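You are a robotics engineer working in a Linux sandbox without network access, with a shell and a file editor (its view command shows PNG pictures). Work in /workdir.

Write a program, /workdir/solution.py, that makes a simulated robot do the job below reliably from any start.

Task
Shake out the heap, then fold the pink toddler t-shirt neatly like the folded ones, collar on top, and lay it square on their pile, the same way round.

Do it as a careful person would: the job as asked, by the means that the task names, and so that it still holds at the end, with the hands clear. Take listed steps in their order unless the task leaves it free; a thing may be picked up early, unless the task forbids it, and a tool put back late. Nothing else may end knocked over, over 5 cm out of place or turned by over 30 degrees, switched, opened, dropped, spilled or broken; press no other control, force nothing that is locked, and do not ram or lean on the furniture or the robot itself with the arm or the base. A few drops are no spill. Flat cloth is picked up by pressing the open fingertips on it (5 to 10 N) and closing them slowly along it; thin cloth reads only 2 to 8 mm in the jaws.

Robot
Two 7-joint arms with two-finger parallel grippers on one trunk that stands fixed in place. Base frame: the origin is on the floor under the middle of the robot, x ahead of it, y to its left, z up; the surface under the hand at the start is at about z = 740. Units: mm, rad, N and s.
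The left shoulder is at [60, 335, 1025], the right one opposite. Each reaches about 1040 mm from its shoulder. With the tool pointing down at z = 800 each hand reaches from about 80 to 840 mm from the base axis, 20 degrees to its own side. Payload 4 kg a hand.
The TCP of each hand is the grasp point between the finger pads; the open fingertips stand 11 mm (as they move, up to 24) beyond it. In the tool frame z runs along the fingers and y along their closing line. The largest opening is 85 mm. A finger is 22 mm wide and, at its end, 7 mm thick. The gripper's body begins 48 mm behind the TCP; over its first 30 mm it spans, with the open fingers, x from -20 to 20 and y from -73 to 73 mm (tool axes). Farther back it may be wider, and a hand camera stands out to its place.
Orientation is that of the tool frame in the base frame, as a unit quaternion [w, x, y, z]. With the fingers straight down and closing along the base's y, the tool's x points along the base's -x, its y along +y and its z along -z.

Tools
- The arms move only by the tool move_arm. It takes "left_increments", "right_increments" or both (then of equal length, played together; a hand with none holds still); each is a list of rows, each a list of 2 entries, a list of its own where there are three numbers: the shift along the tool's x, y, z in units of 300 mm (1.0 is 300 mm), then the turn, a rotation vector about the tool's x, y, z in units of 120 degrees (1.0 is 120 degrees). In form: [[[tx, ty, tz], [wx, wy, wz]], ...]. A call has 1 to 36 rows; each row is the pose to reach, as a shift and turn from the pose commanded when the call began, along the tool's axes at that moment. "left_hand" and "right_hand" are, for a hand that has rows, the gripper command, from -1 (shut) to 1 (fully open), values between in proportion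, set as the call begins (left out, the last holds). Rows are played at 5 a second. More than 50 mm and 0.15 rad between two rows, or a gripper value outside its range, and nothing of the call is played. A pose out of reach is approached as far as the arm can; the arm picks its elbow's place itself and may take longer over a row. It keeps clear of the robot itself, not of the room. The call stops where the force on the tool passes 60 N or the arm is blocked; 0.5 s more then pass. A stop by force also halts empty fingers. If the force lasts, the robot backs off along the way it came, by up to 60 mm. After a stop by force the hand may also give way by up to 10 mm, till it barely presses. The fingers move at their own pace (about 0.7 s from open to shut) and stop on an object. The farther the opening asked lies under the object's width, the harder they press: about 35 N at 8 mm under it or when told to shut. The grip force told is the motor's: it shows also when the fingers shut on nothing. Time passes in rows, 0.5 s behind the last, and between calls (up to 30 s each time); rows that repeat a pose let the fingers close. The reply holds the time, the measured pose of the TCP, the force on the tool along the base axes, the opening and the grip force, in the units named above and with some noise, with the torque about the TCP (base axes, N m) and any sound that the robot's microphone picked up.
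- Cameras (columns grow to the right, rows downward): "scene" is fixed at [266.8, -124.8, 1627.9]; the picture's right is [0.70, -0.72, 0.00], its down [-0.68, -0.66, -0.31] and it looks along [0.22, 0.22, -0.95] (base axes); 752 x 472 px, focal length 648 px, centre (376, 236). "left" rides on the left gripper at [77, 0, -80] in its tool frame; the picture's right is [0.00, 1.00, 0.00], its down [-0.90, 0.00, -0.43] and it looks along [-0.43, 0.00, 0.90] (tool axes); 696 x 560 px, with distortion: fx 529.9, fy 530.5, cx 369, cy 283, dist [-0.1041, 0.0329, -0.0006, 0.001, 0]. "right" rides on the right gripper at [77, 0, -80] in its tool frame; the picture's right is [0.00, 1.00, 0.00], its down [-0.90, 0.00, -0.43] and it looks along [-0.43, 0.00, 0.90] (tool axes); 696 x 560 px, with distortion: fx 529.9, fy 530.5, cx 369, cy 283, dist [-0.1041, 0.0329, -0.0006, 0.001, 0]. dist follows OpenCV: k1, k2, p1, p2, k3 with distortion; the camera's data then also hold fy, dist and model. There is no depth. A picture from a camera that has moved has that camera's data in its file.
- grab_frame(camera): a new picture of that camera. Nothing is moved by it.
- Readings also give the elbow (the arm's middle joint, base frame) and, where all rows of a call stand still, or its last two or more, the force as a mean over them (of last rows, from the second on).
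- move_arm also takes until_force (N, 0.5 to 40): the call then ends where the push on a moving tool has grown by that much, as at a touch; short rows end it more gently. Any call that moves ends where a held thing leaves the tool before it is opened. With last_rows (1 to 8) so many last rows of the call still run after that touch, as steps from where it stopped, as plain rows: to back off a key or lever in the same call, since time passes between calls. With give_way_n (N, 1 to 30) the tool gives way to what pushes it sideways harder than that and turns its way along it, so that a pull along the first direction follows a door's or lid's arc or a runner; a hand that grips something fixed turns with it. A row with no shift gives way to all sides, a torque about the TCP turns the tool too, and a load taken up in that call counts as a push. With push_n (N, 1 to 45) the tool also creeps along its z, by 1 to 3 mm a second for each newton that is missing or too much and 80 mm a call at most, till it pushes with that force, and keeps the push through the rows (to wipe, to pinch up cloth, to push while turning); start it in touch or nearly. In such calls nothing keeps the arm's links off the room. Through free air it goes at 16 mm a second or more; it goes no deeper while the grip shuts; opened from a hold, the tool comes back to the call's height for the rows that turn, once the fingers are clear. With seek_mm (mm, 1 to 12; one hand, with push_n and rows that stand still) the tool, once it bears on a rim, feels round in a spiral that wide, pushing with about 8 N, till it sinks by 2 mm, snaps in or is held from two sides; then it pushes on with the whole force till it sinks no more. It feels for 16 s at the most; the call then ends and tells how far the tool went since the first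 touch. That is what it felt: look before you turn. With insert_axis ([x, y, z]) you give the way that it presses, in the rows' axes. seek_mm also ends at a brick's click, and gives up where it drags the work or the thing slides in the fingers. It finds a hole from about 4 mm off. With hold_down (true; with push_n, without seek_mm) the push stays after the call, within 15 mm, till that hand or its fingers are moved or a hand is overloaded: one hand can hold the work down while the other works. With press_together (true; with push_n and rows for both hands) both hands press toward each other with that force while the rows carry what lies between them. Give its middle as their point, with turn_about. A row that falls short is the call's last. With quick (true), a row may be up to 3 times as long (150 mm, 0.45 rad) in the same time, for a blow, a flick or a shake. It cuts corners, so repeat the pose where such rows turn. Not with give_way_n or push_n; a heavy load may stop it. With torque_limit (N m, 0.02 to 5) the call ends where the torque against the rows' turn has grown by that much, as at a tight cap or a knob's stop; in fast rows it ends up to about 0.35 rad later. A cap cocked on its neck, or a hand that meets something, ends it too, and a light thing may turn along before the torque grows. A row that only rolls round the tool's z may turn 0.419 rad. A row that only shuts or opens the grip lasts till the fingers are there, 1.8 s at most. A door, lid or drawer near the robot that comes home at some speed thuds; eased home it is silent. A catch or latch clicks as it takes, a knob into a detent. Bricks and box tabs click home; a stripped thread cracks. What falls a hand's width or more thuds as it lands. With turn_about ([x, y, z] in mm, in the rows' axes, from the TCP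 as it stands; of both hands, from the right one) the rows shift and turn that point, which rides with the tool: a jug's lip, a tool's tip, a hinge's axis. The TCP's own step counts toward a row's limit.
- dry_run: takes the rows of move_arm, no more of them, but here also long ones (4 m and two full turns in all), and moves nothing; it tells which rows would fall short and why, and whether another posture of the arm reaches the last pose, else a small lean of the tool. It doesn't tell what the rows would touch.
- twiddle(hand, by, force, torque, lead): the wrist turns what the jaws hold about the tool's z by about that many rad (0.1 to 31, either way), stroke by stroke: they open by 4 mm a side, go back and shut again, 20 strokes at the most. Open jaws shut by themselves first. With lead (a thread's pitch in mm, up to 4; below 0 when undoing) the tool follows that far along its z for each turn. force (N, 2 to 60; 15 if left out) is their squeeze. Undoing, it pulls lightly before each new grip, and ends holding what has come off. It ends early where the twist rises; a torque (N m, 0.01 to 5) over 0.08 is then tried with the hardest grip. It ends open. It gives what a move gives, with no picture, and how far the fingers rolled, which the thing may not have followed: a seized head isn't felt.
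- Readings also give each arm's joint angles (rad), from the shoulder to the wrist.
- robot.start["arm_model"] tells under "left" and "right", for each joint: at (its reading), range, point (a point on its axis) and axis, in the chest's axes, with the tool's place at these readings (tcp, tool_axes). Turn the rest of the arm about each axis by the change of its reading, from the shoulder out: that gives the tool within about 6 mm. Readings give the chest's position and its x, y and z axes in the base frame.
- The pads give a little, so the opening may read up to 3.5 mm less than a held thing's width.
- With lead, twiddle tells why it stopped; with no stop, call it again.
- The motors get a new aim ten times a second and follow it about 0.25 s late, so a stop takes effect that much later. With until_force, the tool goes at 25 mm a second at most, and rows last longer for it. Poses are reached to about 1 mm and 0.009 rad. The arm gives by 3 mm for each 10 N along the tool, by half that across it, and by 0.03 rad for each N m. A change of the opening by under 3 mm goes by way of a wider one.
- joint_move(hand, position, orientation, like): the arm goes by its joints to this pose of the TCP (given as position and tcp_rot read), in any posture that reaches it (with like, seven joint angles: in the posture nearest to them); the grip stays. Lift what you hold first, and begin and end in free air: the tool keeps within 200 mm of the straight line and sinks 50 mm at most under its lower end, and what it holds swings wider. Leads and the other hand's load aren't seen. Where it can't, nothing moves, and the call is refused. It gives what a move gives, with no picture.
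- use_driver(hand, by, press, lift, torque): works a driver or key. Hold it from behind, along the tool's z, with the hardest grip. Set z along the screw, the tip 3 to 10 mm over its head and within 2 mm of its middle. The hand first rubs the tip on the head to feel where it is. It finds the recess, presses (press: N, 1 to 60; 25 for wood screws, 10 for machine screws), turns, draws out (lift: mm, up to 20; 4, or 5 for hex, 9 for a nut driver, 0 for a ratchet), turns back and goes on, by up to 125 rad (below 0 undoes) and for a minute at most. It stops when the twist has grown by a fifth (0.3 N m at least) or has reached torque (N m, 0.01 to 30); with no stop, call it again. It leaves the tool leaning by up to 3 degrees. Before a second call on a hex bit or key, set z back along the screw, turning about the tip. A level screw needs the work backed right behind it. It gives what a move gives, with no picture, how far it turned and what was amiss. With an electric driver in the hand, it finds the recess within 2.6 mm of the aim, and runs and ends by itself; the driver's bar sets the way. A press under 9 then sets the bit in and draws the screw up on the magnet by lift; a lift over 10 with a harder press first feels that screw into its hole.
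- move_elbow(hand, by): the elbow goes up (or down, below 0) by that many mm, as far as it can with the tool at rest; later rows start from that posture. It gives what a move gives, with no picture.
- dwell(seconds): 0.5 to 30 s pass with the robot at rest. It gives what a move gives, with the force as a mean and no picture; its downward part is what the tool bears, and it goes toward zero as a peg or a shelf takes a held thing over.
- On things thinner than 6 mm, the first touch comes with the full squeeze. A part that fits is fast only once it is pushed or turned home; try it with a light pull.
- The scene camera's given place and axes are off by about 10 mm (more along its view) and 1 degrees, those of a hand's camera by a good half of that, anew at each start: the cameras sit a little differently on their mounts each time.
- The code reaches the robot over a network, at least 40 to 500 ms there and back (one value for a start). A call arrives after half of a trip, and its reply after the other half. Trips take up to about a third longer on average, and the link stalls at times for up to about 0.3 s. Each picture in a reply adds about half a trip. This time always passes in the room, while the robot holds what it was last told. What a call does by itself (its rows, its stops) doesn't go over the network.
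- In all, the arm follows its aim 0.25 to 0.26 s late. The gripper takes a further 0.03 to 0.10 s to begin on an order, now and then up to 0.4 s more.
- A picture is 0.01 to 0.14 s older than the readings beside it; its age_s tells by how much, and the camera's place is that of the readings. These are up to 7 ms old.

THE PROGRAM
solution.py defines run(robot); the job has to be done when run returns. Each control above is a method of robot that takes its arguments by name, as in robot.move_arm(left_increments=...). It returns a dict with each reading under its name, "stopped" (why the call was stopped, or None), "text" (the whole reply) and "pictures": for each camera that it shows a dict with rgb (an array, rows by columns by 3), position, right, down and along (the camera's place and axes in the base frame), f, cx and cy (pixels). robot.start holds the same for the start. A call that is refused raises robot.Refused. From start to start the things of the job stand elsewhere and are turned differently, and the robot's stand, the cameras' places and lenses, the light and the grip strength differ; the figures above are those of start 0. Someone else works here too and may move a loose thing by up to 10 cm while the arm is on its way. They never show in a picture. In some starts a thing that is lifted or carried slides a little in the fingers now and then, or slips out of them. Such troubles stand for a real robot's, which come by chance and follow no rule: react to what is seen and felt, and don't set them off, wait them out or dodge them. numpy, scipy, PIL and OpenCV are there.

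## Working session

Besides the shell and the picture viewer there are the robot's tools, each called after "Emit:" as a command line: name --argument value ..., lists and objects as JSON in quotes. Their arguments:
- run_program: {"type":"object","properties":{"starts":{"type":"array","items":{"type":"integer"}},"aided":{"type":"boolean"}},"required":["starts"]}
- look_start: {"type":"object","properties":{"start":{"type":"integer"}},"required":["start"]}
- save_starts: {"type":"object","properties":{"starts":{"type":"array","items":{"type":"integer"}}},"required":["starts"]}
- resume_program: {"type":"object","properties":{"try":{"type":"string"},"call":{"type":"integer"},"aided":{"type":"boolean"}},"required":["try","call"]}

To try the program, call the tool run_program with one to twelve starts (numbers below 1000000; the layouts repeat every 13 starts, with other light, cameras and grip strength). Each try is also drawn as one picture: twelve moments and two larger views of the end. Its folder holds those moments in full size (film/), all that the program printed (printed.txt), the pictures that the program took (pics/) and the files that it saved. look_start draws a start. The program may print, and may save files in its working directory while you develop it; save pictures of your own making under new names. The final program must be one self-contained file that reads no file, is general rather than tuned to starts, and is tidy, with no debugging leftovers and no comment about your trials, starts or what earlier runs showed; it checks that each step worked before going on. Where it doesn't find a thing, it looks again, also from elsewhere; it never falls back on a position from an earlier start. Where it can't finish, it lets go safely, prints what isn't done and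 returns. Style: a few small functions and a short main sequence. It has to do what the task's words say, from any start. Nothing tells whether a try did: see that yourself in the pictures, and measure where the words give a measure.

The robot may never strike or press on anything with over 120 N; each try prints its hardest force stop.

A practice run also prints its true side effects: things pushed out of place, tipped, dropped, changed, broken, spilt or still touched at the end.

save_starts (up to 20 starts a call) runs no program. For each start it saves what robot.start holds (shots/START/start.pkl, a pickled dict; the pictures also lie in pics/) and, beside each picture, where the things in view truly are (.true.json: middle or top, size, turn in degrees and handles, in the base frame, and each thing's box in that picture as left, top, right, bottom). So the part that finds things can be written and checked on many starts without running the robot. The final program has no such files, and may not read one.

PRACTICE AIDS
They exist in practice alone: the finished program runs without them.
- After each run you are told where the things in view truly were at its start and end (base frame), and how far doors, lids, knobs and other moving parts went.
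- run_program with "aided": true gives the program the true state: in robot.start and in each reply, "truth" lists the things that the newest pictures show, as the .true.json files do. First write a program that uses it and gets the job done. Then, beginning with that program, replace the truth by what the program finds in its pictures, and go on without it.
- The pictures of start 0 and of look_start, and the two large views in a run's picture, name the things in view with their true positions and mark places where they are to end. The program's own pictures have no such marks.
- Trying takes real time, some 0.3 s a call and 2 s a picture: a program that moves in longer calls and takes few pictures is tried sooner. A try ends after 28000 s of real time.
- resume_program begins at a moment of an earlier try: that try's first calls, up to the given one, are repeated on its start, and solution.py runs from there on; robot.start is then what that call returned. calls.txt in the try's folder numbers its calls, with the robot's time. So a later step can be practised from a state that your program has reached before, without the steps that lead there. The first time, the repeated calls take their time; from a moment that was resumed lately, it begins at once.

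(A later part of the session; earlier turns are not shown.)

```bash
cd /workdir && wc -l dev/*.py && cat dev/base.py
```

```text
   303 dev/base.py
    20 dev/e1.py
    31 dev/e2.py
    35 dev/e3.py
   160 dev/e4.py
   228 dev/e5.py
   287 dev/e6.py
   324 dev/e7.py
    38 dev/fake.py
    46 dev/kin.py
    22 dev/kin2.py
   112 dev/lib0.py
    47 dev/log.py
   471 dev/main.py
    13 dev/mont.py
    11 dev/rep.py
   135 dev/see.py
    27 dev/show.py
    28 dev/vis.py
  2338 total
"""Shake out a t-shirt, fold it and lay it on the pile of folded ones."""
import random
from contextlib import suppress
from itertools import combinations, permutations, product, takewhile

import cv2
import numpy as np
from scipy import ndimage
from scipy.optimize import least_squares
from scipy.spatial.transform import Rotation

HANDS = ("left", "right")
SIDE = {"left": 1.0, "right": -1.0}
SHOULDER = {"left": np.array([60.0, 335.0, 1025.0]), "right": np.array([60.0, -335.0, 1025.0])}
WRIST_TO_TIP = 334.0
WRIST_REACH = 705.0
TABLE = 740.0
MAP_CORNER = np.array([1000.0, 700.0])
MAP_SHAPE = (720, 1300)
ON_TABLE = (MAP_CORNER[0] - np.arange(MAP_SHAPE[0]) > 375)[:, None]
BOARD_SIZE = np.array([200.0, 240.0])
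PILE_TOP = TABLE + 45
LENGTH = 346.0
FLAT_AREA = 98000.0
FOLDED_SIZE = np.array([163.0, 175.0])
FINGER_CORNERS = np.array([[-38.5, 21.5, 110.0], [38.5, 21.5, 110.0]])  # in the camera's axes, fully open
LAST_RESTART = 700.0
LAST_HANG = 900.0


class Trouble(Exception):
    """A step did not work."""


def require(condition, complaint):
    if not condition:
        raise Trouble(complaint)


def unit(v):
    return np.asarray(v, float) / max(np.linalg.norm(v), 1e-9)


def heading(degrees):
    return np.array([np.cos(np.radians(degrees)), np.sin(np.radians(degrees))])


def bearing(v):
    return np.degrees(np.arctan2(v[1], v[0]))


def wrap(degrees, period=360.0):
    return (degrees + period / 2) % period - period / 2


def normal(v):
    return np.array([-v[1], v[0]])


# ---------------------------------------------------------------- arms
# A pose is [x, y, z, yaw, lean toward x, lean toward y] in mm and degrees.

def tool_axes(pose):
    lean = Rotation.from_rotvec([pose[5], -pose[4], 0], degrees=True)
    return (lean * Rotation.from_euler("z", pose[3], degrees=True)).as_matrix() @ np.diag([-1.0, 1.0, -1.0])


def fingertip(opening):
    """How far the fingertips stand beyond the TCP at this opening."""
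    return 24 - 57.15 * (0.9956 - np.sqrt(1 - (opening / 114.3 - 0.094) ** 2))


def pose_at(hand, tip, yaw, lean=(0.0, 0.0), only=None):
    """The pose with the shut fingertips at this point, leaning on as far as the arm's reach demands.

    With only, it leans along that line for as long as that helps."""
    pose = np.array([*tip, yaw, *lean], float)
    while True:
        away = tip - WRIST_TO_TIP * tool_axes(pose)[:, 2] - SHOULDER[hand]
        if np.linalg.norm(away) <= WRIST_REACH:
            pose[:3] -= fingertip(0) * tool_axes(pose)[:, 2]
            return pose
        require(np.linalg.norm(pose[4:]) < 70, "a place is out of reach")
        away = unit(away[:2])
        pose[4:] += 0.5 * (only * np.sign(only @ away) if only is not None and abs(only @ away) > 0.45 else away)


def lean_apart(tips):
    """The leans that keep the wrists of two hands apart when their fingertips are at these points."""
    gap = tips["left"][1] - tips["right"][1] if len(tips) == 2 else np.inf
    lean = np.degrees(np.arcsin(np.clip((170 - gap) / 2 / WRIST_TO_TIP, 0, 0.6)))
    return {hand: np.array([0, -SIDE[hand] * lean]) for hand in tips}


class Arms:
    """Moves both hands through poses in the base frame."""

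    def __init__(self, robot):
        self.robot = robot
        self.pose = {hand: np.array([0, 0, 0, SIDE[hand] * 150.0, 0, 0]) for hand in HANDS}
        self.read(robot.start)

    def read(self, reply):
        self.reply = reply
        for hand in HANDS:
            w, x, y, z = reply[hand + "_tcp_rot"]
            axes = Rotation.from_quat([x, y, z, w]).as_matrix()
            pose = self.pose[hand]
            pose[:3] = reply[hand + "_position"]
            if Rotation.from_matrix(axes.T @ tool_axes(pose)).magnitude() > 0.03:
                pose[4:] = unit(axes[:2, 2]) * np.degrees(np.arccos(np.clip(-axes[2, 2], -1, 1)))
                upright = Rotation.from_rotvec([-pose[5], pose[4], 0], degrees=True).apply(-axes[:, 0])
                pose[3] += wrap(bearing(upright) - pose[3])

    def holds(self, hand):
        return 0.7 < self.reply[hand + "_gripper_width"] < 16

    def play(self, rows, opening=None, **options):
        count = max(len(r) for r in rows.values())
        for first in range(0, count, 36):
            arguments = dict(options)
            goal = {}
            for hand, poses in rows.items():
                poses = (poses + poses[-1:] * count)[first:min(first + 36, count)]
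                here, axes = self.pose[hand][:3], tool_axes(self.pose[hand])
                arguments[hand + "_increments"] = [
                    [((p[:3] - here) @ axes / 300).tolist(),
                     (Rotation.from_matrix(axes.T @ tool_axes(p)).as_rotvec(degrees=True) / 120).tolist()]
                    for p in poses]
                if opening is not None:
                    arguments[hand + "_hand"] = opening / 42.5 - 1
                goal[hand] = poses[-1]
            try:
                reply = self.robot.move_arm(**arguments)
            except self.robot.Refused as refusal:
                raise Trouble(f"a move was refused: {refusal}") from refusal
            if options.get("quick") and any(np.linalg.norm(reply[h + "_position"] - goal[h][:3]) > 3 for h in goal):
                reply = dict(self.robot.dwell(seconds=0.7), stopped=reply["stopped"])
            self.pose.update({hand: pose.copy() for hand, pose in goal.items()})
            self.read(reply)
            if reply["stopped"]:
                return require("until_force" in options, reply["stopped"])

    def move(self, paths, step=45.0, rest=0, opening=None, **options):
        """Lead the hands together along straight lines through their lists of poses."""
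        turn = 16.0 if options.get("quick") else 7.5
        rows = {hand: [self.pose[hand].copy()] for hand in paths}
        for leg in range(max(len(p) for p in paths.values())):
            change = {h: np.array(p[min(leg, len(p) - 1)], float) - rows[h][-1] for h, p in paths.items()}
            count = int(max(max(np.linalg.norm(c[:3]) / step, np.linalg.norm(c[3:]) / turn)
                            for c in change.values())) + 1
            for hand, c in change.items():
                start = rows[hand][-1]
                rows[hand] += [start + c * k / count for k in range(1, count + 1)]
        self.play({h: r[1:] + r[-1:] * rest for h, r in rows.items()}, opening, **options)

    def carry(self, stations, turn=0.0, lean=(0.0, 0.0), **options):
        """Lead the fingertips through stations, each a point for every hand, turning and leaning evenly."""
        paths = {hand: [] for hand in stations[0]}
        for part, tips in zip(np.linspace(0, 1, len(stations) + 1)[1:], stations):
            for hand, apart in lean_apart(tips).items():
                paths[hand].append(pose_at(hand, np.array(tips[hand]), self.pose[hand][3] + turn * part,
                                           apart + np.multiply(lean, part)))
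        self.move(paths, **options)
        require(all(map(self.holds, paths)), "the cloth slipped out of the fingers")

    def tip(self, hand):
        return self.pose[hand][:3] + fingertip(0) * tool_axes(self.pose[hand])[:, 2]

    def stay(self, hands, rows=1, opening=None, **options):
        self.play({hand: [self.pose[hand].copy()] * rows for hand in hands}, opening, **options)

    def shifted(self, hand, x=0.0, y=0.0, z=0.0):
        return self.pose[hand] + [x, y, z, 0, 0, 0]


# ---------------------------------------------------------------- camera
# A map is a view from straight above at 1 mm a pixel; its rows run along -x, its columns along -y.

def to_base(rows_columns):
    return MAP_CORNER - rows_columns


def points_of(mask):
    return to_base(np.argwhere(mask))


def outline(mask):
    contours, _ = cv2.findContours(mask.astype(np.uint8), cv2.RETR_EXTERNAL, cv2.CHAIN_APPROX_NONE)
    return to_base(max(contours, key=len)[:, 0, ::-1])


def largest_patch(mask):
    labels, count = ndimage.label(mask)
    return labels == 1 + np.argmax(np.bincount(labels.ravel())[1:]) if count else mask


def disc(radius):
    return cv2.getStructuringElement(cv2.MORPH_ELLIPSE, (2 * radius + 1, 2 * radius + 1))


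def opened(mask, radius):
    return cv2.morphologyEx(mask.astype(np.uint8), cv2.MORPH_OPEN, disc(radius)) > 0


def camera_of(picture, mount):
    """Place, axes and lens of a hand camera; mount is its shift, turn and focal error."""
    axes = np.array([picture["right"], picture["down"], picture["along"]], float).T
    zoom = 1 + mount[6]
    lens = np.array([[picture["f"] * zoom, 0, picture["cx"]], [0, picture["fy"] * zoom, picture["cy"]], [0, 0, 1]])
    return picture["position"] + axes @ mount[:3], axes @ Rotation.from_rotvec(mount[3:6]).as_matrix(), lens


def project(picture, mount, points):
    place, axes, lens = camera_of(picture, mount)
    k1, k2, p1, p2, k3 = picture["dist"]
    local = (points - place) @ axes
    x, y = (np.clip(local[..., i] / np.maximum(local[..., 2], 1), -1.2, 1.2) for i in (0, 1))
    r = x * x + y * y
    radial = 1 + r * (k1 + r * (k2 + r * k3))
    return np.stack([lens[0, 0] * (x * radial + 2 * p1 * x * y + p2 * (r + 2 * x * x)) + lens[0, 2],
                     lens[1, 1] * (y * radial + p1 * (r + 2 * y * y) + 2 * p2 * x * y) + lens[1, 2]], -1)


def rays(picture, mount, pixels):
    place, axes, lens = camera_of(picture, mount)
    flat = cv2.undistortPoints(pixels.reshape(-1, 1, 2).astype(float), lens, np.array(picture["dist"], float))[:, 0]
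    return place, np.c_[flat, np.ones(len(flat))] @ axes.T


def behind_fingers(picture, mount, pixels):
    axes = np.array([picture["right"], picture["down"], picture["along"]], float)
    left, right = project(picture, mount, picture["position"] + FINGER_CORNERS @ axes)
    column, row = pixels[..., 0], pixels[..., 1]
    return (row > min(left[1], right[1])) & ((column < left[0]) | (column > right[0]))


class Map:
    """One picture laid out on a level plane, with its colours measured against the table's."""

    def __init__(self, picture, mount, z):
        grid = np.dstack([to_base(np.dstack(np.indices(MAP_SHAPE))), np.full(MAP_SHAPE, z)])
        self.pixels = project(picture, mount, grid).astype(np.float32)
        self.rgb = cv2.remap(picture["rgb"], self.pixels, None, cv2.INTER_CUBIC)
        size = np.array(picture["rgb"].shape[1::-1])
        self.seen = np.all((self.pixels > 2) & (self.pixels < size - 3), axis=2)
        self.seen &= ~behind_fingers(picture, mount, self.pixels)
        light = np.log(cv2.GaussianBlur(self.rgb, (0, 0), 1.2).astype(np.float32) + 4)
        red, blue = light[..., 0] - light[..., 1], light[..., 2] - light[..., 1]
        table = self.seen & (red < np.median(red[self.seen]) + 0.02)
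        self.red, self.blue = red - np.median(red[table]), blue - np.median(blue[table])
        self.pink = self.red + self.blue  # stays the same in warm and in cold light
        self.grey = np.log(self.rgb.mean(axis=2, dtype=np.float32) + 4)

    def board(self):
        brown = (self.red - self.blue > 0.25) & (self.red > 0.11)
        glaring = (self.rgb[..., 0] > 245) & (self.blue < -0.05)
        wood = opened(self.seen & ON_TABLE & (brown | glaring) & (self.pink < 0.2), 2)
        return wood & largest_patch(cv2.dilate(wood.astype(np.uint8), disc(12)) > 0)

    def shirt(self):
        glaring = (self.rgb[..., 0] > 200) & (self.pink > 0.14) & (self.blue > -0.03)
        pink = self.seen & ((self.pink > 0.21) & (self.red > 0.17) | glaring)
        pink = cv2.morphologyEx(opened(pink, 2).astype(np.uint8), cv2.MORPH_CLOSE, disc(2)) > 0
        return ndimage.binary_fill_holes(largest_patch(pink))


def features(picture):
    view = Map(picture, np.zeros(7), TABLE + 20)
    relief = np.clip(128 + 600 * (view.grey - cv2.GaussianBlur(view.grey, (0, 0), 15)), 0, 255).astype(np.uint8)
    usable = cv2.erode((view.seen & (view.rgb.max(axis=2) > 45)).astype(np.uint8), disc(7))
    keys, descriptors = cv2.SIFT_create(1500, contrastThreshold=0.02).detectAndCompute(relief, usable)
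    spots = np.array([k.pt[::-1] for k in keys])
    return spots, descriptors, project(picture, np.zeros(7), np.c_[to_base(spots), np.full(len(spots), TABLE + 20)])


def match(first, second):
    near = (np.linalg.norm(first[0][:, None] - second[0], axis=2) < 60).astype(np.uint8)
    pairs = np.array([(m[0].queryIdx, m[0].trainIdx) for m in cv2.BFMatcher().knnMatch(first[1], second[1], 2, near)
                      if len(m) == 2 and m[0].distance < 0.6 * m[1].distance], int).reshape(-1, 2)
    return first[2][pairs[:, 0]], second[2][pairs[:, 1]]


def calibrate(pictures):
    """The camera's mounting error that makes the rays to the same spots meet."""
    found = [features(p) for p in pictures]
    links = [(pictures[i], pictures[j], *match(found[i], found[j])) for i in range(len(found)) for j in range(i)]
    spread = np.array([6, 6, 6, 0.012, 0.012, 0.012, 0.01])

    def gaps(mount):
        result = [np.zeros(0)]
        for one, other, pixels, other_pixels in links:
            if len(pixels) > 3:
                (a, along_a), (b, along_b) = rays(one, mount, pixels), rays(other, mount, other_pixels)
                across = np.cross(along_a, along_b)
                result.append(across @ (a - b) / (np.linalg.norm(across, axis=1) + 1e-9))
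        return np.concatenate(result)

    mount = np.zeros(7)
    for scale in (5, 1, 0.4):
        mount = least_squares(lambda m: np.r_[gaps(m), 0.4 * m / spread], mount,
                              loss="cauchy", f_scale=scale, x_scale=spread).x
    return mount
```

```bash
cd /workdir && cat dev/see.py
```

```text
# ---------------------------------------------------------------- the shirt in a map

TRUNK_EDGES = [((0, 0), (55, 0)), ((55, 0), (128, 0)), ((128, 0), (128, 170)),
               ((0, 326), (47, 336)), ((55, 332), (110, 305))]
STATIONS = np.array([30, 90, 150, 210, 270])


class Frame:
    """Coordinates on a shirt: u across it (to the left), v toward its collar."""

    def __init__(self, origin, along):
        self.origin, self.along = np.array(origin, float), unit(along)
        self.across = normal(self.along)

    def at(self, uv):
        return self.origin + np.asarray(uv, float) @ [self.across, self.along]

    def of(self, xy):
        return (xy - self.origin) @ np.transpose([self.across, self.along])

    def sample(self, image, us, vs):
        grid = np.dstack(np.meshgrid(np.arange(*us), np.arange(*vs)))
        spots = (MAP_CORNER - self.at(grid))[..., ::-1].astype(np.float32)
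        return cv2.remap(image.astype(np.float32), spots, None, cv2.INTER_LINEAR)


def tips(mask, radius=25):
    """The outline's corners, sharpest first."""
    rim = outline(mask)
    fill = cv2.filter2D(mask.astype(np.float32), -1, disc(radius) / disc(radius).sum())
    fill = fill[tuple((MAP_CORNER - rim).astype(int).T)]
    found = []
    for i in np.argsort(fill):
        if (fill[i] < 0.42 or not found) and all(np.linalg.norm(rim[i] - p) > 30 for p in found):
            found.append(rim[i])
    return found


def find_hem(view, mask):
    """The frame at the middle of a hem that lies free, and half its length, or None.

    A hem is a straight edge of the right length with a stitched line behind it or with square sides."""
    depth = cv2.distanceTransform(mask.astype(np.uint8), cv2.DIST_L2, 5)
    best, highest = None, 0.059
    for left, right in permutations(tips(mask), 2):
        half = np.linalg.norm(left - right) / 2
        frame = Frame((left + right) / 2, normal(right - left))
        if not 110 < half < 140:
            continue
        crooked = 1 - frame.sample(mask, (35 - half, half - 35), (14, 34)).mean()
        crooked += frame.sample(mask, (-half, half), (-35, -18)).mean()
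        if crooked > 0.12:
            continue
        askew = 1 - frame.sample(mask, (14 - half, half - 14), (14, 130)).mean()
        askew += sum(frame.sample(mask, (u, u + 15), (-15, 120)).mean() for u in (half + 20, -half - 35)) / 2
        inward, grey = (frame.sample(image, (30 - half, half - 30), (-18, 45)) for image in (depth, view.grey))
        shade = np.array([grey[np.abs(inward - d) < 1].mean() for d in range(6, 24)])
        stitch = np.max(np.minimum(shade[:8], shade[10:]) - shade[5:13])
        score = max(stitch, 0) + (0.06 if askew < 0.08 else 0)
        if score > highest:
            best, highest = (frame, half), score
    return best


def fit_shirt(mask, frame, sides=(1, -1)):
    """The frame in which the outline of a flat shirt's trunk fits the mask best, and the share that fits."""
    border = sum(sign * cv2.distanceTransform(part.astype(np.uint8), cv2.DIST_L2, 5)
                 for sign, part in ((1, mask), (-1, ~mask)))
    model = np.vstack([np.linspace(a, b, int(np.hypot(*np.subtract(a, b)) / 6)) * [side, 1]
                       for a, b in TRUNK_EDGES for side in (1, -1) if side in sides or abs(b[0]) < 60])

    def moved(change):
        return Frame(frame.at(change[:2]), heading(bearing(frame.along) + change[2]))

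    def gaps(change):
        return ndimage.map_coordinates(border, (MAP_CORNER - moved(change).at(model)).T, order=1, mode="nearest")

    change = np.zeros(3)
    for scale in (10, 3):
        change = least_squares(gaps, change, loss="cauchy", f_scale=scale, jac="3-point").x
    return moved(change), np.mean(np.abs(gaps(change)) < 9)


def reach_of(uv, axis, sign, middle, width=9):
    """How far the points extend along one axis, within a band round a place on the other."""
    band = uv[np.abs(uv[:, 1 - axis] - middle) < width, axis]
    require(len(band), "the cloth is not where it should be")
    return sign * np.max(sign * band)


def side_edges(frame, mask):
    """Where the left and the right edge of the cloth cross the stations along the trunk."""
    uv = frame.of(points_of(mask))
    return np.array([[reach_of(uv, 0, side, v) for v in STATIONS] for side in (1, -1)])


def rectangle(mask, along):
    """The frame (pointing nearest to along) and the size of the smallest rectangle round the mask."""
    corners = cv2.boxPoints(cv2.minAreaRect(points_of(mask).astype(np.float32)))
    turn = wrap(bearing(corners[1] - corners[0]) - bearing(along), 90)
    frame = Frame(corners.mean(axis=0), heading(bearing(along) + turn))
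    return frame, np.ptp(frame.of(corners), axis=0)


def print_area(view, mask):
    """The area of the print that shows: it is both darker and greener than the cloth round it."""
    inside = cv2.erode(mask.astype(np.uint8), disc(10)).astype(np.float32)

    def below_surroundings(image):
        return cv2.GaussianBlur(image * inside, (0, 0), 14) / (cv2.GaussianBlur(inside, (0, 0), 14) + 1e-6) - image

    darker = below_surroundings(cv2.GaussianBlur(view.grey, (0, 0), 1.5)) > 0.04
    return int(opened((inside > 0) & darker & (below_surroundings(view.pink) > 0.025), 2).sum())


def find_board(view):
    """The frame and the size of the wooden board, or None."""
    wood = view.board()
    if wood.sum() < 3000:
        return None
    frame, size = rectangle(wood, (1, 0))
    return (frame, size) if size[0] < size[1] else (Frame(frame.origin, frame.across), size[::-1])


def find_pile(view, board):
    """The frame at the middle of the folded shirts on the board, pointing to their collar, or None."""
    on_board = np.all(np.abs(board.of(to_base(np.dstack(np.indices(MAP_SHAPE))))) < BOARD_SIZE / 2 - 10, axis=2)
    uv = board.of(points_of(largest_patch(opened(on_board & ~view.board(), 6))))
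    low, high = np.percentile(uv, [0.5, 99.5], axis=0)
    uv -= (low + high) / 2
    notch = sum(reach_of(uv, 1, end, u) - reach_of(uv, 1, end, 0, 4) for end in (1, -1) for u in (-42, 42))
    log("pile", np.round(high - low), round(notch))  # dev
    return Frame(board.at((low + high) / 2), board.along * np.sign(notch)) if abs(notch) > 4 else None
```

```bash
cd /workdir && cat dev/main.py; cat dev/log.py
```

```text
# ---------------------------------------------------------------- looking

WORK = np.array([570.0, -70.0])
PARK = {"left": np.array([520, 330, 1050, 180, 0, 0.0]), "right": np.array([500, -480, 1000, -180, 0, 0.0])}
SURVEY = np.array([[580, 290, 1080, 90, 0, -10], [540, 330, 1150, 180, 25, 0], [540, 180, 1100, 260, 0, 15]], float)
SEARCH = np.array([[556, -90], [570, 370], [556, -330], [680, 100]], float)


class Eye:
    """The left hand's camera, calibrated from a few views of the table."""

    def __init__(self, arms):
        self.arms = arms
        pictures = [arms.reply["pictures"]["left"], *map(self.picture_from, SURVEY), self.picture_of(SEARCH[0])]
        self.mount = calibrate(pictures)
        _pickle.dump(self.mount, open("mount.pkl", "wb"))  # dev

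    def picture_from(self, pose):
        self.arms.move({"left": [pose], "right": [PARK["right"]]}, step=90, quick=True, rest=1, opening=85)
        return self.arms.robot.grab_frame(camera="left")["pictures"]["left"]

    def picture_of(self, centre, height=1240):
        x, y = np.clip(centre, (520, -50), (680, 420))
        return self.picture_from(np.array([x - 36, y, height, 180, 25, bearing((600, centre[1] - y))]))

    def shirt(self, z=TABLE + 5):
        """A map with the whole shirt in it, and the shirt's mask."""
        for centre in SEARCH:
            for last in (False, False, True):
                view = Map(self.picture_of(centre), self.mount, z)
                mask = view.shirt()
                if mask.sum() < 2000:
                    break
                if last or view.seen[cv2.dilate(mask.astype(np.uint8), disc(4)) > 0].all():
                    return view, mask
                centre = points_of(mask).mean(axis=0)
        raise Trouble("the shirt is not in sight")

    def pile(self):
        """The frames of the pile and of the board under it."""
        for centre in np.roll(SEARCH, -1, axis=0):
            for height in (1240, 1150, 1190, 1110):
                picture = self.picture_of(centre, height)
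                found = find_board(Map(picture, self.mount, TABLE + 5))
                if found is None:
                    break
                board, size = found
                if height < 1240 and np.abs(size - BOARD_SIZE).max() < 15:
                    pile = find_pile(Map(picture, self.mount, PILE_TOP - 10), board)
                    if pile:
                        return pile, board
                centre = board.origin
        raise Trouble("the pile is not in sight")


# ---------------------------------------------------------------- pinching

YAW_RANGE = (25, 300)
HAND_SPHERES = np.array([[0, 0, 0, 25], [0, 35, -50, 30], [0, -35, -50, 30], [77, 0, -90, 28],
                         [0, 0, -120, 45], [45, 0, -160, 45], [0, 0, -200, 48], [0, 0, -300, 50]], float)


def hand_spheres(pose):
    return pose[:3] + HAND_SPHERES[:, :3] @ tool_axes(pose).T


def clearance(one, other):
    radii = HAND_SPHERES[:, 3]
    return np.min(np.linalg.norm(hand_spheres(one)[:, None] - hand_spheres(other), axis=2) - radii[:, None] - radii)


def distance(hand, spot):
    return np.linalg.norm(spot - SHOULDER[hand][:2])


def handy(left, right):
    """Whether the left and the right hand can pinch these two spots at once."""
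    ahead, beside = left - right
    crossing = right[1] if ahead > 0 else -left[1]
    return (np.hypot(ahead, beside) > 180 and max(distance("left", left), distance("right", right)) < 820
            and (beside > 0.5 * abs(ahead) or beside > -0.3 * abs(ahead) and crossing < 90))


def share_out(one, other):
    """The two spots as (left, right), if the hands can take them either way round."""
    return max((pair for pair in ((one, other), (other, one)) if handy(*pair)), key=lambda p: p[0][1], default=None)


def grip_poses(spots, inward, turn):
    """Poses that close along these directions, keep the hands apart and leave the wrists room to turn."""
    options = []
    for hand, apart in lean_apart(spots).items():
        hinge = normal(unit(inward[hand]))
        if spots[hand][0] < max(spot[0] for spot in spots.values()) - 100:
            apart[0] = 1.5 * abs(apart[1])
        pose = pose_at(hand, np.r_[spots[hand], TABLE], bearing(hinge), hinge * (hinge @ apart), hinge)
        options.append([pose + [0, 0, 0, 180 * k, 0, 0] for k in range(-3, 4)])

    def cost(poses):
        total = 10 * max(0, 50 - clearance(*poses)) if len(poses) == 2 else 0
        for hand, pose in zip(spots, poses):
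            for yaw in SIDE[hand] * (pose[3] + np.array([0, turn])):
                total += 20 * max(0, YAW_RANGE[0] - yaw, yaw - YAW_RANGE[1]) + 0.1 * abs(yaw - 170)
            total += 10 * max(0, TABLE + 95 - hand_spheres(pose)[3, 2])
        return total

    return dict(zip(spots, min(product(*options), key=cost)))


def aside(hand, point, by):
    """This place moved toward the hand's own side of the table."""
    return np.array([point[0], np.clip(point[1] + SIDE[hand] * by, -480, 380)])


def press_and_close(arms, hands):
    for _ in range(5):
        arms.stay(hands, 3, push_n=6)
        if all(arms.reply[hand + "_force"][2] > 3 for hand in hands):
            break
    arms.stay(hands, opening=0, push_n=6)


def pinch(arms, spots, inward, opening, turn=0.0):
    """Pinch the cloth at a spot for each hand; a hand that stays empty tries again, farther in."""
    poses = grip_poses(spots, inward, turn)
    log("pinch", {h: np.round(p).tolist() for h, p in poses.items()}, round(clearance(*poses.values())) if len(poses) == 2 else "")  # dev
    require(len(poses) == 1 or clearance(*poses.values()) > 15, "the hands would meet")
    paths = {hand: [PARK[hand]] for hand in HANDS}
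    for hand, pose in poses.items():
        pose[2] += 6 + 11 * np.sin(np.radians(np.linalg.norm(pose[4:])))
        above = pose_at(hand, np.r_[aside(hand, spots[hand], 110), 960], pose[3], pose[4:])
        paths[hand] = [above, pose + [0, 0, 75, 0, 0, 0]]
    if "left" not in spots:
        arms.move({"left": paths.pop("left")}, step=90, quick=True)
    arms.move(paths, step=90, quick=True, opening=opening, rest=1)
    arms.move({hand: [pose] for hand, pose in poses.items()}, step=5, until_force=5)
    press_and_close(arms, spots)
    for wider in (8, 16):
        empty = [hand for hand in spots if not arms.holds(hand)]
        if empty:
            log("MISSED", empty)  # dev
            arms.move({h: [arms.shifted(h, z=25)] for h in empty}, step=15)
            arms.stay(empty, opening=opening + wider)
            arms.move({h: [arms.shifted(h, *(4 * unit(inward[h])), -20)] for h in empty}, step=10)
            press_and_close(arms, empty)
    require(all(map(arms.holds, spots)), "the fingers caught no cloth")


def let_go(arms, hands, opening=32, back=(0.0, 0.0)):
    """Open the hands, raise them a little closer together so that no cloth stays taut on them, and part them."""
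    arms.stay(hands, opening=opening)
    middle = np.mean([arms.tip(hand) for hand in hands], axis=0)
    paths = {}
    for hand in hands:
        tip = arms.tip(hand) + [*back, 45] + 5 * unit(middle - arms.tip(hand))
        way = tip, np.r_[tip[:2], max(tip[2], 860)], np.r_[aside(hand, tip, 60), max(tip[2], 920)]
        paths[hand] = [pose_at(hand, point, arms.pose[hand][3], arms.pose[hand][4:]) for point in way]
    arms.move(paths)


def set_down(arms):
    """After any trouble: lay what the hands still hold up on the middle of the table, and let go."""
    tips = {hand: arms.tip(hand) for hand in HANDS if arms.holds(hand) and arms.tip(hand)[2] > TABLE + 25}
    with suppress(Trouble):
        if tips:
            for hand in set(HANDS) - set(tips):
                let_go(arms, [hand])
                arms.move({hand: [PARK[hand]]})
            shift = WORK - np.mean([tip[:2] for tip in tips.values()], axis=0)
            arms.carry([{h: np.r_[tip[:2] + shift * part, max(tip[2], 950)] for h, tip in tips.items()} for part in (0, 1)])
            arms.carry([{h: np.r_[tip[:2] + shift, TABLE + 50] for h, tip in tips.items()}], step=25)
    with suppress(Trouble):
        let_go(arms, HANDS)


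# ---------------------------------------------------------------- shaking out and spreading

class Sight:
    """What one picture tells about the shirt before it is folded."""

    def __init__(self, view, mask):
        self.mask = mask
        self.points = points_of(mask)
        self.hem = find_hem(view, mask)
        self.frame, self.share = fit_shirt(mask, self.hem[0]) if self.hem else (None, 0)
        self.face_up = print_area(view, mask) > 300

    def ready(self, slack):
        """Whether it lies flat and face down, sleeves out and collar away, where both hands can fold it."""
        if self.face_up or self.share <= max(0.8, 1 - 0.07 * slack):
            return False
        across = self.frame.of(self.points)[:, 0]
        return (len(self.points) > FLAT_AREA * (1 - 0.08 * slack) and min(across.max(), -across.min()) > 170
                and abs(bearing(self.frame.along)) < 12 and np.linalg.norm(self.frame.at([0, 140]) - WORK) < 45)

    def strayed(self):
        return np.linalg.norm(self.points.mean(axis=0) - WORK) > 240

    def packed(self):
        return len(self.points) > 0.82 * rectangle(self.mask, (1, 0))[1].prod()

    def corner_grip(self, tip):
        """The spot just inside a corner, and the direction into the cloth."""
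        inward = unit(self.points[np.linalg.norm(self.points - tip, axis=1) < 45].mean(axis=0) - tip)
        return tip + 14 * inward, inward


def lift(arms, hands):
    arms.carry([{hand: np.r_[arms.tip(hand)[:2], arms.tip(hand)[2] + 70] for hand in hands}], until_force=15, step=5)
    require(not arms.reply["stopped"], "the cloth is caught")


def shake(arms, hands):
    arms.play({h: [arms.shifted(h, z=-70), arms.shifted(h)] * 2 + [arms.shifted(h)] for h in hands}, quick=True)


def hang_by_one(arms, spot, inward):
    """Lift the shirt by one spot, shake it and draw it out along the table."""
    hand = "right" if distance("right", spot) < max(720, distance("left", spot)) else "left"
    pinch(arms, {hand: spot}, {hand: inward}, 36)
    lift(arms, [hand])
    arms.carry([{hand: point} for point in (np.r_[spot, 1080], (560, 60, 1165))])
    shake(arms, [hand])
    arms.carry([{hand: point} for point in ((560, 120, 1125), (560, -290, TABLE + 11))])
    let_go(arms, [hand], 35)


def hang_by_two(arms, spots, inward, opening, turn, start, end, height):
    """Lift the shirt by two spots, turn it, pull it taut, shake it and lay it down from start to end."""
    pinch(arms, dict(zip(HANDS, spots)), dict(zip(HANDS, inward)), opening, turn)
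    lift(arms, HANDS)
    chord, middle = spots[0] - spots[1], (spots[0] + spots[1]) / 2
    span = np.linalg.norm(chord) - 4

    def pair(centre, z, span, part=1.0):
        half = heading(bearing(chord) + turn * part) * span / 2
        return {hand: np.r_[centre + SIDE[hand] * half, TABLE + z] for hand in HANDS}

    arms.carry([pair(middle + (WORK - middle) * part, 70 + 315 * min(1, 1.4 * part), span, part)
                for part in (1 / 3, 2 / 3, 1)], turn)
    arms.carry([pair(WORK, 385, 460)], until_force=3, step=5)
    span = np.linalg.norm(arms.tip("left") - arms.tip("right")) - 10
    arms.carry([pair(WORK, 385, span)])
    shake(arms, HANDS)
    start, end = WORK + start, WORK + end
    arms.carry([pair(start, height, span)], rest=2)
    arms.carry([pair(end - 35 * unit(end - start), 16, span), pair(end, 8, span)])
    let_go(arms, HANDS, 35)


# Each of the next three gives the arguments of a hang by two, or None if the shirt does not offer it.

def by_tips(sight, tried):
    """Two corners far apart. After such a hang the one that hung lowest lies farthest away and is taken next."""
    pairs = combinations(tips(sight.mask, 35), 2)
    if tried[-1:] == ["tips"]:
        rim = outline(sight.mask)
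        pairs = [(rim[np.argmax(rim[:, 0])], rim[np.argmax(rim @ [-0.5, side])]) for side in (1, -1)]
    pairs = sorted(filter(None, (share_out(*pair) for pair in pairs)), key=lambda p: np.linalg.norm(p[0] - p[1]))
    if not pairs or "one" not in tried:
        return None
    spots, inward = zip(*map(sight.corner_grip, pairs[0 if tried[-2:] == ["tips", "tips"] else -1]))
    return spots, inward, 36, wrap(90 - bearing(spots[0] - spots[1])), (275, 0), (-115, 0), 345


def by_hem(sight):
    """The hem's corners. The shirt is laid out sideways, so that either hand can take either shoulder."""
    if not sight.hem:
        return None
    frame, half = sight.hem
    uv = frame.of(sight.points)
    spots = share_out(*(frame.at([u, reach_of(uv, 1, -1, u) + 6]) for u in (half - 17, 17 - half)))
    turn = wrap(90 - bearing(frame.along))
    turn = turn if abs(turn) < 115 else wrap(turn + 180)
    return spots and (spots, [frame.along] * 2, 28, turn, (0, 155), (0, -225), 355)


def by_shoulders(sight, turn_over):
    """The shoulders. The shirt is laid out with the collar away from the robot."""
    if sight.share <= 0.8:
        return None
    frame, uv = sight.frame, sight.frame.of(sight.points)
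    spots = [frame.at([u, reach_of(uv, 1, 1, u, 3) - 8]) for u in ((-120, 120) if turn_over else (120, -120))]
    turn = wrap(90 - bearing(spots[0] - spots[1]))
    return (spots, [-frame.along] * 2, 28, turn, (-205, 0), (142, 0), 335) if handy(*spots) else None


def open_further(arms, sight, tried):
    """One more hang, by the best grip on offer; none is taken more than thrice between two hangs by one hand."""
    if sight.strayed() or tried[-2:] == ["one", "one"] or (not tried and sight.packed()):
        depth = ndimage.distance_transform_edt(sight.mask)
        tried.append("middle")
        return hang_by_one(arms, random.choice(points_of(depth > depth.max() / 2)), np.array([0, 1.0]))
    recent = list(takewhile("one".__ne__, reversed(tried)))
    for name, hang in (("shoulders", by_shoulders(sight, sight.face_up)), ("hem", by_hem(sight)),
                       ("shoulders", by_shoulders(sight, not sight.face_up)), ("tips", by_tips(sight, tried))):
        if hang and recent.count(name) < 3:
            tried.append(name)
            return hang_by_two(arms, *hang)
    tried.append("one")
    corner = min(tips(sight.mask, 35), key=lambda tip: min(distance(h, tip) for h in HANDS) > 740 or tip[0] < 375)
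    return hang_by_one(arms, *sight.corner_grip(corner))


def spread(arms, eye, slack):
    """Shake the shirt out until it lies ready for folding; its frame and mask."""
    tried = []
    while arms.reply["time"] < LAST_HANG:
        sight = Sight(*eye.shirt())
        log("area", len(sight.points) / 100, "hem", sight.hem and np.round(sight.hem[0].origin).tolist(), "share", round(sight.share, 2), "front", sight.face_up, tried)  # dev
        if sight.ready(slack + 0.5 * max(0, tried.count("shoulders") - 1)):
            return sight.frame, sight.mask
        try:
            open_further(arms, sight, tried)
        except Trouble as trouble:
            print("While spreading:", trouble)
            set_down(arms)
    raise Trouble("the shirt would not lie flat")


# ---------------------------------------------------------------- folding

def fold(arms, spots, goals, opening, end_height):
    """Pinch two spots on an edge and carry them over to their goals in an arch."""
    pinch(arms, spots, {hand: goals[hand] - spots[hand] for hand in HANDS}, opening)

    def on_arch(hand, angle):
        way = goals[hand] - spots[hand]
        height = end_height * min(1, angle) + 0.4 * np.linalg.norm(way) * np.sin(angle)
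        return np.r_[spots[hand] + way * (1 - np.cos(angle)) / 2, TABLE + height]

    arms.carry([{hand: on_arch(hand, angle) for hand in HANDS}
                for angle in np.radians([15, 40, 65, 90, 115, 140, 165, 180])], step=20)
    let_go(arms, HANDS, 30)


def fold_side(arms, frame, mask, side, line):
    """Fold one side with its sleeve onto the back, at this distance from the middle."""
    uv = frame.of(points_of(mask)) * [side, 1]
    v = max(reach_of(uv, 1, -1, 112), 0) + 15
    hem = np.array([reach_of(uv, 0, 1, v, 3) - 7, v])
    sleeve = uv[uv[:, 1] > 160]
    sleeve = sleeve[np.argmax(sleeve @ [1, 0.3])] - [13, 0]
    grips = dict(zip(HANDS, (sleeve, hem)[::side]))
    mirror = line + 6  # the pinch draws the shirt this far toward the fingers
    fold(arms, {hand: frame.at([side * u, v]) for hand, (u, v) in grips.items()},
         {hand: frame.at([side * (2 * mirror - u), v]) for hand, (u, v) in grips.items()}, 24, 14)


def fold_sides(arms, eye, frame, mask, slack):
    """Fold the shirt to a strip; its frame and mask."""
    fold_side(arms, frame, mask, 1, FOLDED_SIZE[0] / 2 - 2)
    _, mask = eye.shirt()
    frame, share = fit_shirt(mask, frame, (-1,))
    left, _ = side_edges(frame, mask)
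    log("first side", np.round(left), round(share, 2))  # dev
    require(share > 0.7 and np.abs(left - FOLDED_SIZE[0] / 2).max() < 16 * slack, "the first side lies crooked")
    fold_side(arms, frame, mask, -1, FOLDED_SIZE[0] - 3 - left.mean())
    return look_at_strip(eye, frame, slack)


def look_at_strip(eye, frame, slack):
    _, mask = eye.shirt(TABLE + 8)
    frame, size = rectangle(mask, frame.along)
    frame = Frame(frame.at([0, -size[1] / 2]), frame.along)
    left, right = side_edges(frame, mask)
    slope, offset = np.polyfit(STATIONS, (left + right) / 2, 1)
    log("strip", np.round(size), np.round(left - right), np.round((left + right) / 2))  # dev
    require(abs(size[1] - LENGTH) < 16 * slack and np.abs(left - right - FOLDED_SIZE[0]).max() < 18 * slack,
            "the sides lie crooked")
    return Frame(frame.at([offset, 0]), frame.along + slope * frame.across), mask


def fold_in_half(arms, frame, mask):
    """Fold the hem up to the collar."""
    uv = frame.of(points_of(mask))
    line = uv[:, 1].max() - FOLDED_SIZE[1] - 11
    spots, goals = {}, {}
    for hand in HANDS:
        u = reach_of(uv, 0, SIDE[hand], 40) - SIDE[hand] * 19
        v = reach_of(uv, 1, -1, u, 4) + 10
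        spots[hand], goals[hand] = frame.at([u, v]), frame.at([u + 4, 2 * line - v])
    fold(arms, spots, goals, 30, 24)


def neat_packet(mask, along, slack):
    """The frame of the folded shirt, which has to be a well filled rectangle of the right size."""
    frame, size = rectangle(mask, along)
    log("packet", np.round(frame.origin), round(bearing(frame.along)), np.round(size), round(mask.sum() / size.prod(), 2))  # dev
    require(np.abs(size - FOLDED_SIZE).max() < 20 * slack and mask.sum() > (1 - 0.15 * slack) * size.prod(),
            "the folded shirt is untidy")
    return frame


# ---------------------------------------------------------------- onto the pile

def turn_over(arms, packet, mask, pile):
    """Pinch the fold and roll the shirt over its open end, so that the collar comes on top."""
    uv = packet.of(points_of(mask))
    v = reach_of(uv, 1, -1, 0, 30)
    u = (reach_of(uv, 0, 1, v + 30) + reach_of(uv, 0, -1, v + 30)) / 2
    turn = wrap(bearing(pile.along) - bearing(packet.along)) + 180
    pinch(arms, {"left": packet.at([u, v + 10])}, {"left": packet.along}, 30, turn)
    roll = (0, 30), (-120, 50), (-100, 110), (-30, 150), (40, 150), (110, 115), (170, 60)
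    arms.carry([{"left": np.r_[packet.at([u, v + way]), TABLE + z]} for way, z in roll], step=20)


def tow_onto(arms, pile, along):
    """Draw the shirt by its fold round the far end of the pile, then back over it, and let go."""
    radius = trail = 95
    pivot = pile.at([-radius - 10, 130])
    here = np.r_[arms.tip("left")[:2], TABLE + 60]
    way = pivot - (here[:2] - trail * along)
    first = bearing(way) - np.degrees(np.arcsin(min(1, radius / np.linalg.norm(way))))
    last = bearing(pile.along) + 180

    def on_bend(angle):
        z = np.interp(last - angle, [20, 90], [120, 60])
        return np.r_[pivot + radius * heading(angle - 90) + trail * heading(angle), TABLE + z]

    arms.carry([{"left": here + (on_bend(first) - here) * 0.3}], first - bearing(along), step=25)
    arms.carry([{"left": on_bend(first)}], step=25)
    arms.carry([{"left": on_bend(angle)} for angle in np.linspace(first, last, 11)[1:]], last - first, step=25)
    arms.carry([{"left": np.r_[pile.at([-4, v]), PILE_TOP + z]} for v, z in ((-31, 37), (-69, 14))], step=15)
    let_go(arms, ["left"], 30, -40 * pile.along)


def check_on_pile(eye, pile, board, slack):
    picture = eye.picture_of(board.origin, 1150)
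    wood = board.of(points_of(Map(picture, eye.mount, TABLE + 5).board()))
    require(np.any(np.abs(wood) > BOARD_SIZE / 2 + 12, axis=1).sum() < 0.1 * len(wood), "the pile has moved")
    view = Map(picture, eye.mount, PILE_TOP + 15)
    mask = view.shirt()
    require(mask.any(), "the shirt missed the pile")
    packet = neat_packet(mask, pile.along, 1.2 * slack)
    log("final", np.round(pile.of(packet.origin)), round(wrap(bearing(packet.along) - bearing(pile.along))), print_area(view, mask))  # dev
    require(print_area(view, mask) > 200, "the collar is not on top")
    require(np.linalg.norm(packet.origin - pile.origin) < 20 * slack
            and abs(wrap(bearing(packet.along) - bearing(pile.along))) < 9 * slack, "the shirt is not square on the pile")


# ---------------------------------------------------------------- the job

def fold_and_stack(arms, eye, slack):
    frame, mask = spread(arms, eye, slack)
    frame, mask = fold_sides(arms, eye, frame, mask, slack)
    fold_in_half(arms, frame, mask)
    pile, board = eye.pile()
    _, mask = eye.shirt(TABLE + 12)
    packet = neat_packet(mask, frame.along, slack)
    turn_over(arms, packet, mask, pile)
    tow_onto(arms, pile, packet.along)
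    check_on_pile(eye, pile, board, slack)


def run(robot):
    arms, eye = Arms(robot), None
    for slack in np.arange(1, 2.5, 0.25):
        try:
            eye = eye or Eye(arms)
            fold_and_stack(arms, eye, slack)
            print("The shirt lies folded on the pile.")
            return
        except Trouble as trouble:
            print("Trouble:", trouble)
            set_down(arms)
        if arms.reply["time"] > LAST_RESTART:
            break
    print("Not done: the shirt does not lie neatly folded on the pile.")


# ---- development logging
import time as _time, pickle as _pickle, traceback as _tb, sys as _sys
_LOG = []
_T0 = _time.time()
def log(*a):
    _LOG.append(" ".join(str(x) for x in a))
    open("log.txt", "w").write("\n".join(_LOG) + "\n")
def truth_of(r):
    for t in r.get("truth", []) or []:
        if "pink" in t["name"]:
            return t
class Spy:
    def __init__(self, robot):
        self.r = robot; self.start = robot.start; self.Refused = robot.Refused; self.n = 0; self.truth = truth_of(robot.start); self.shots = 0
    def __getattr__(self, name):
        f = getattr(self.r, name)
        def call(**kw):
            r = f(**kw); self.n += 1
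            fr = _sys._getframe(1); names = []
            while fr and len(names) < 6:
                if fr.f_code.co_name not in ("play", "move", "stay", "<module>", "call", "carry", "picture_from", "picture_of"): names.append(fr.f_code.co_name)
                fr = fr.f_back
            self.truth = truth_of(r) or self.truth
            if name == "grab_frame":
                self.shots += 1
                p = dict(r["pictures"][kw["camera"]])
                _pickle.dump(dict(pic=p, truth=r.get("truth"), where=names), open("shot%02d.pkl" % self.shots, "wb"))
                log("#%d %s shot%02d" % (self.n, "<".join(names[:3]), self.shots), self.truth and (self.truth["lies_open"], self.truth["own_corners"], self.truth["neck"], self.truth["top_z"]))
            elif "time" in r:
                s = "#%d %s t=%.1f r=%.0f" % (self.n, "<".join(names[:2]), r["time"], _time.time() - _T0)
                for h in HANDS:
                    if h + "_increments" in kw or kw.get("hand") == h:
                        s += " | %s %s F%s w%.1f e%.0f" % (h[0], np.round(r[h + "_position"]).astype(int).tolist(), np.round(r[h + "_force"], 1).tolist(), r[h + "_gripper_width"], r[h + "_elbow"][1])
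                extra = [l for l in r["text"].split("\n") if not l.startswith(("time", "left_", "right_", "chest", "left joints allow", "right joints allow", "truth", "stops so far"))]
                log(s, " ; ".join(extra)[:260])
            return r
        return call
def print(*a):
    log("PRINT", *a); _sys.stdout.write(" ".join(map(str, a)) + "\n")
_run = run
def run(robot):
    try:
        _run(Spy(robot))
    except Exception:
        log(_tb.format_exc()); print(_tb.format_exc()[-600:])
```

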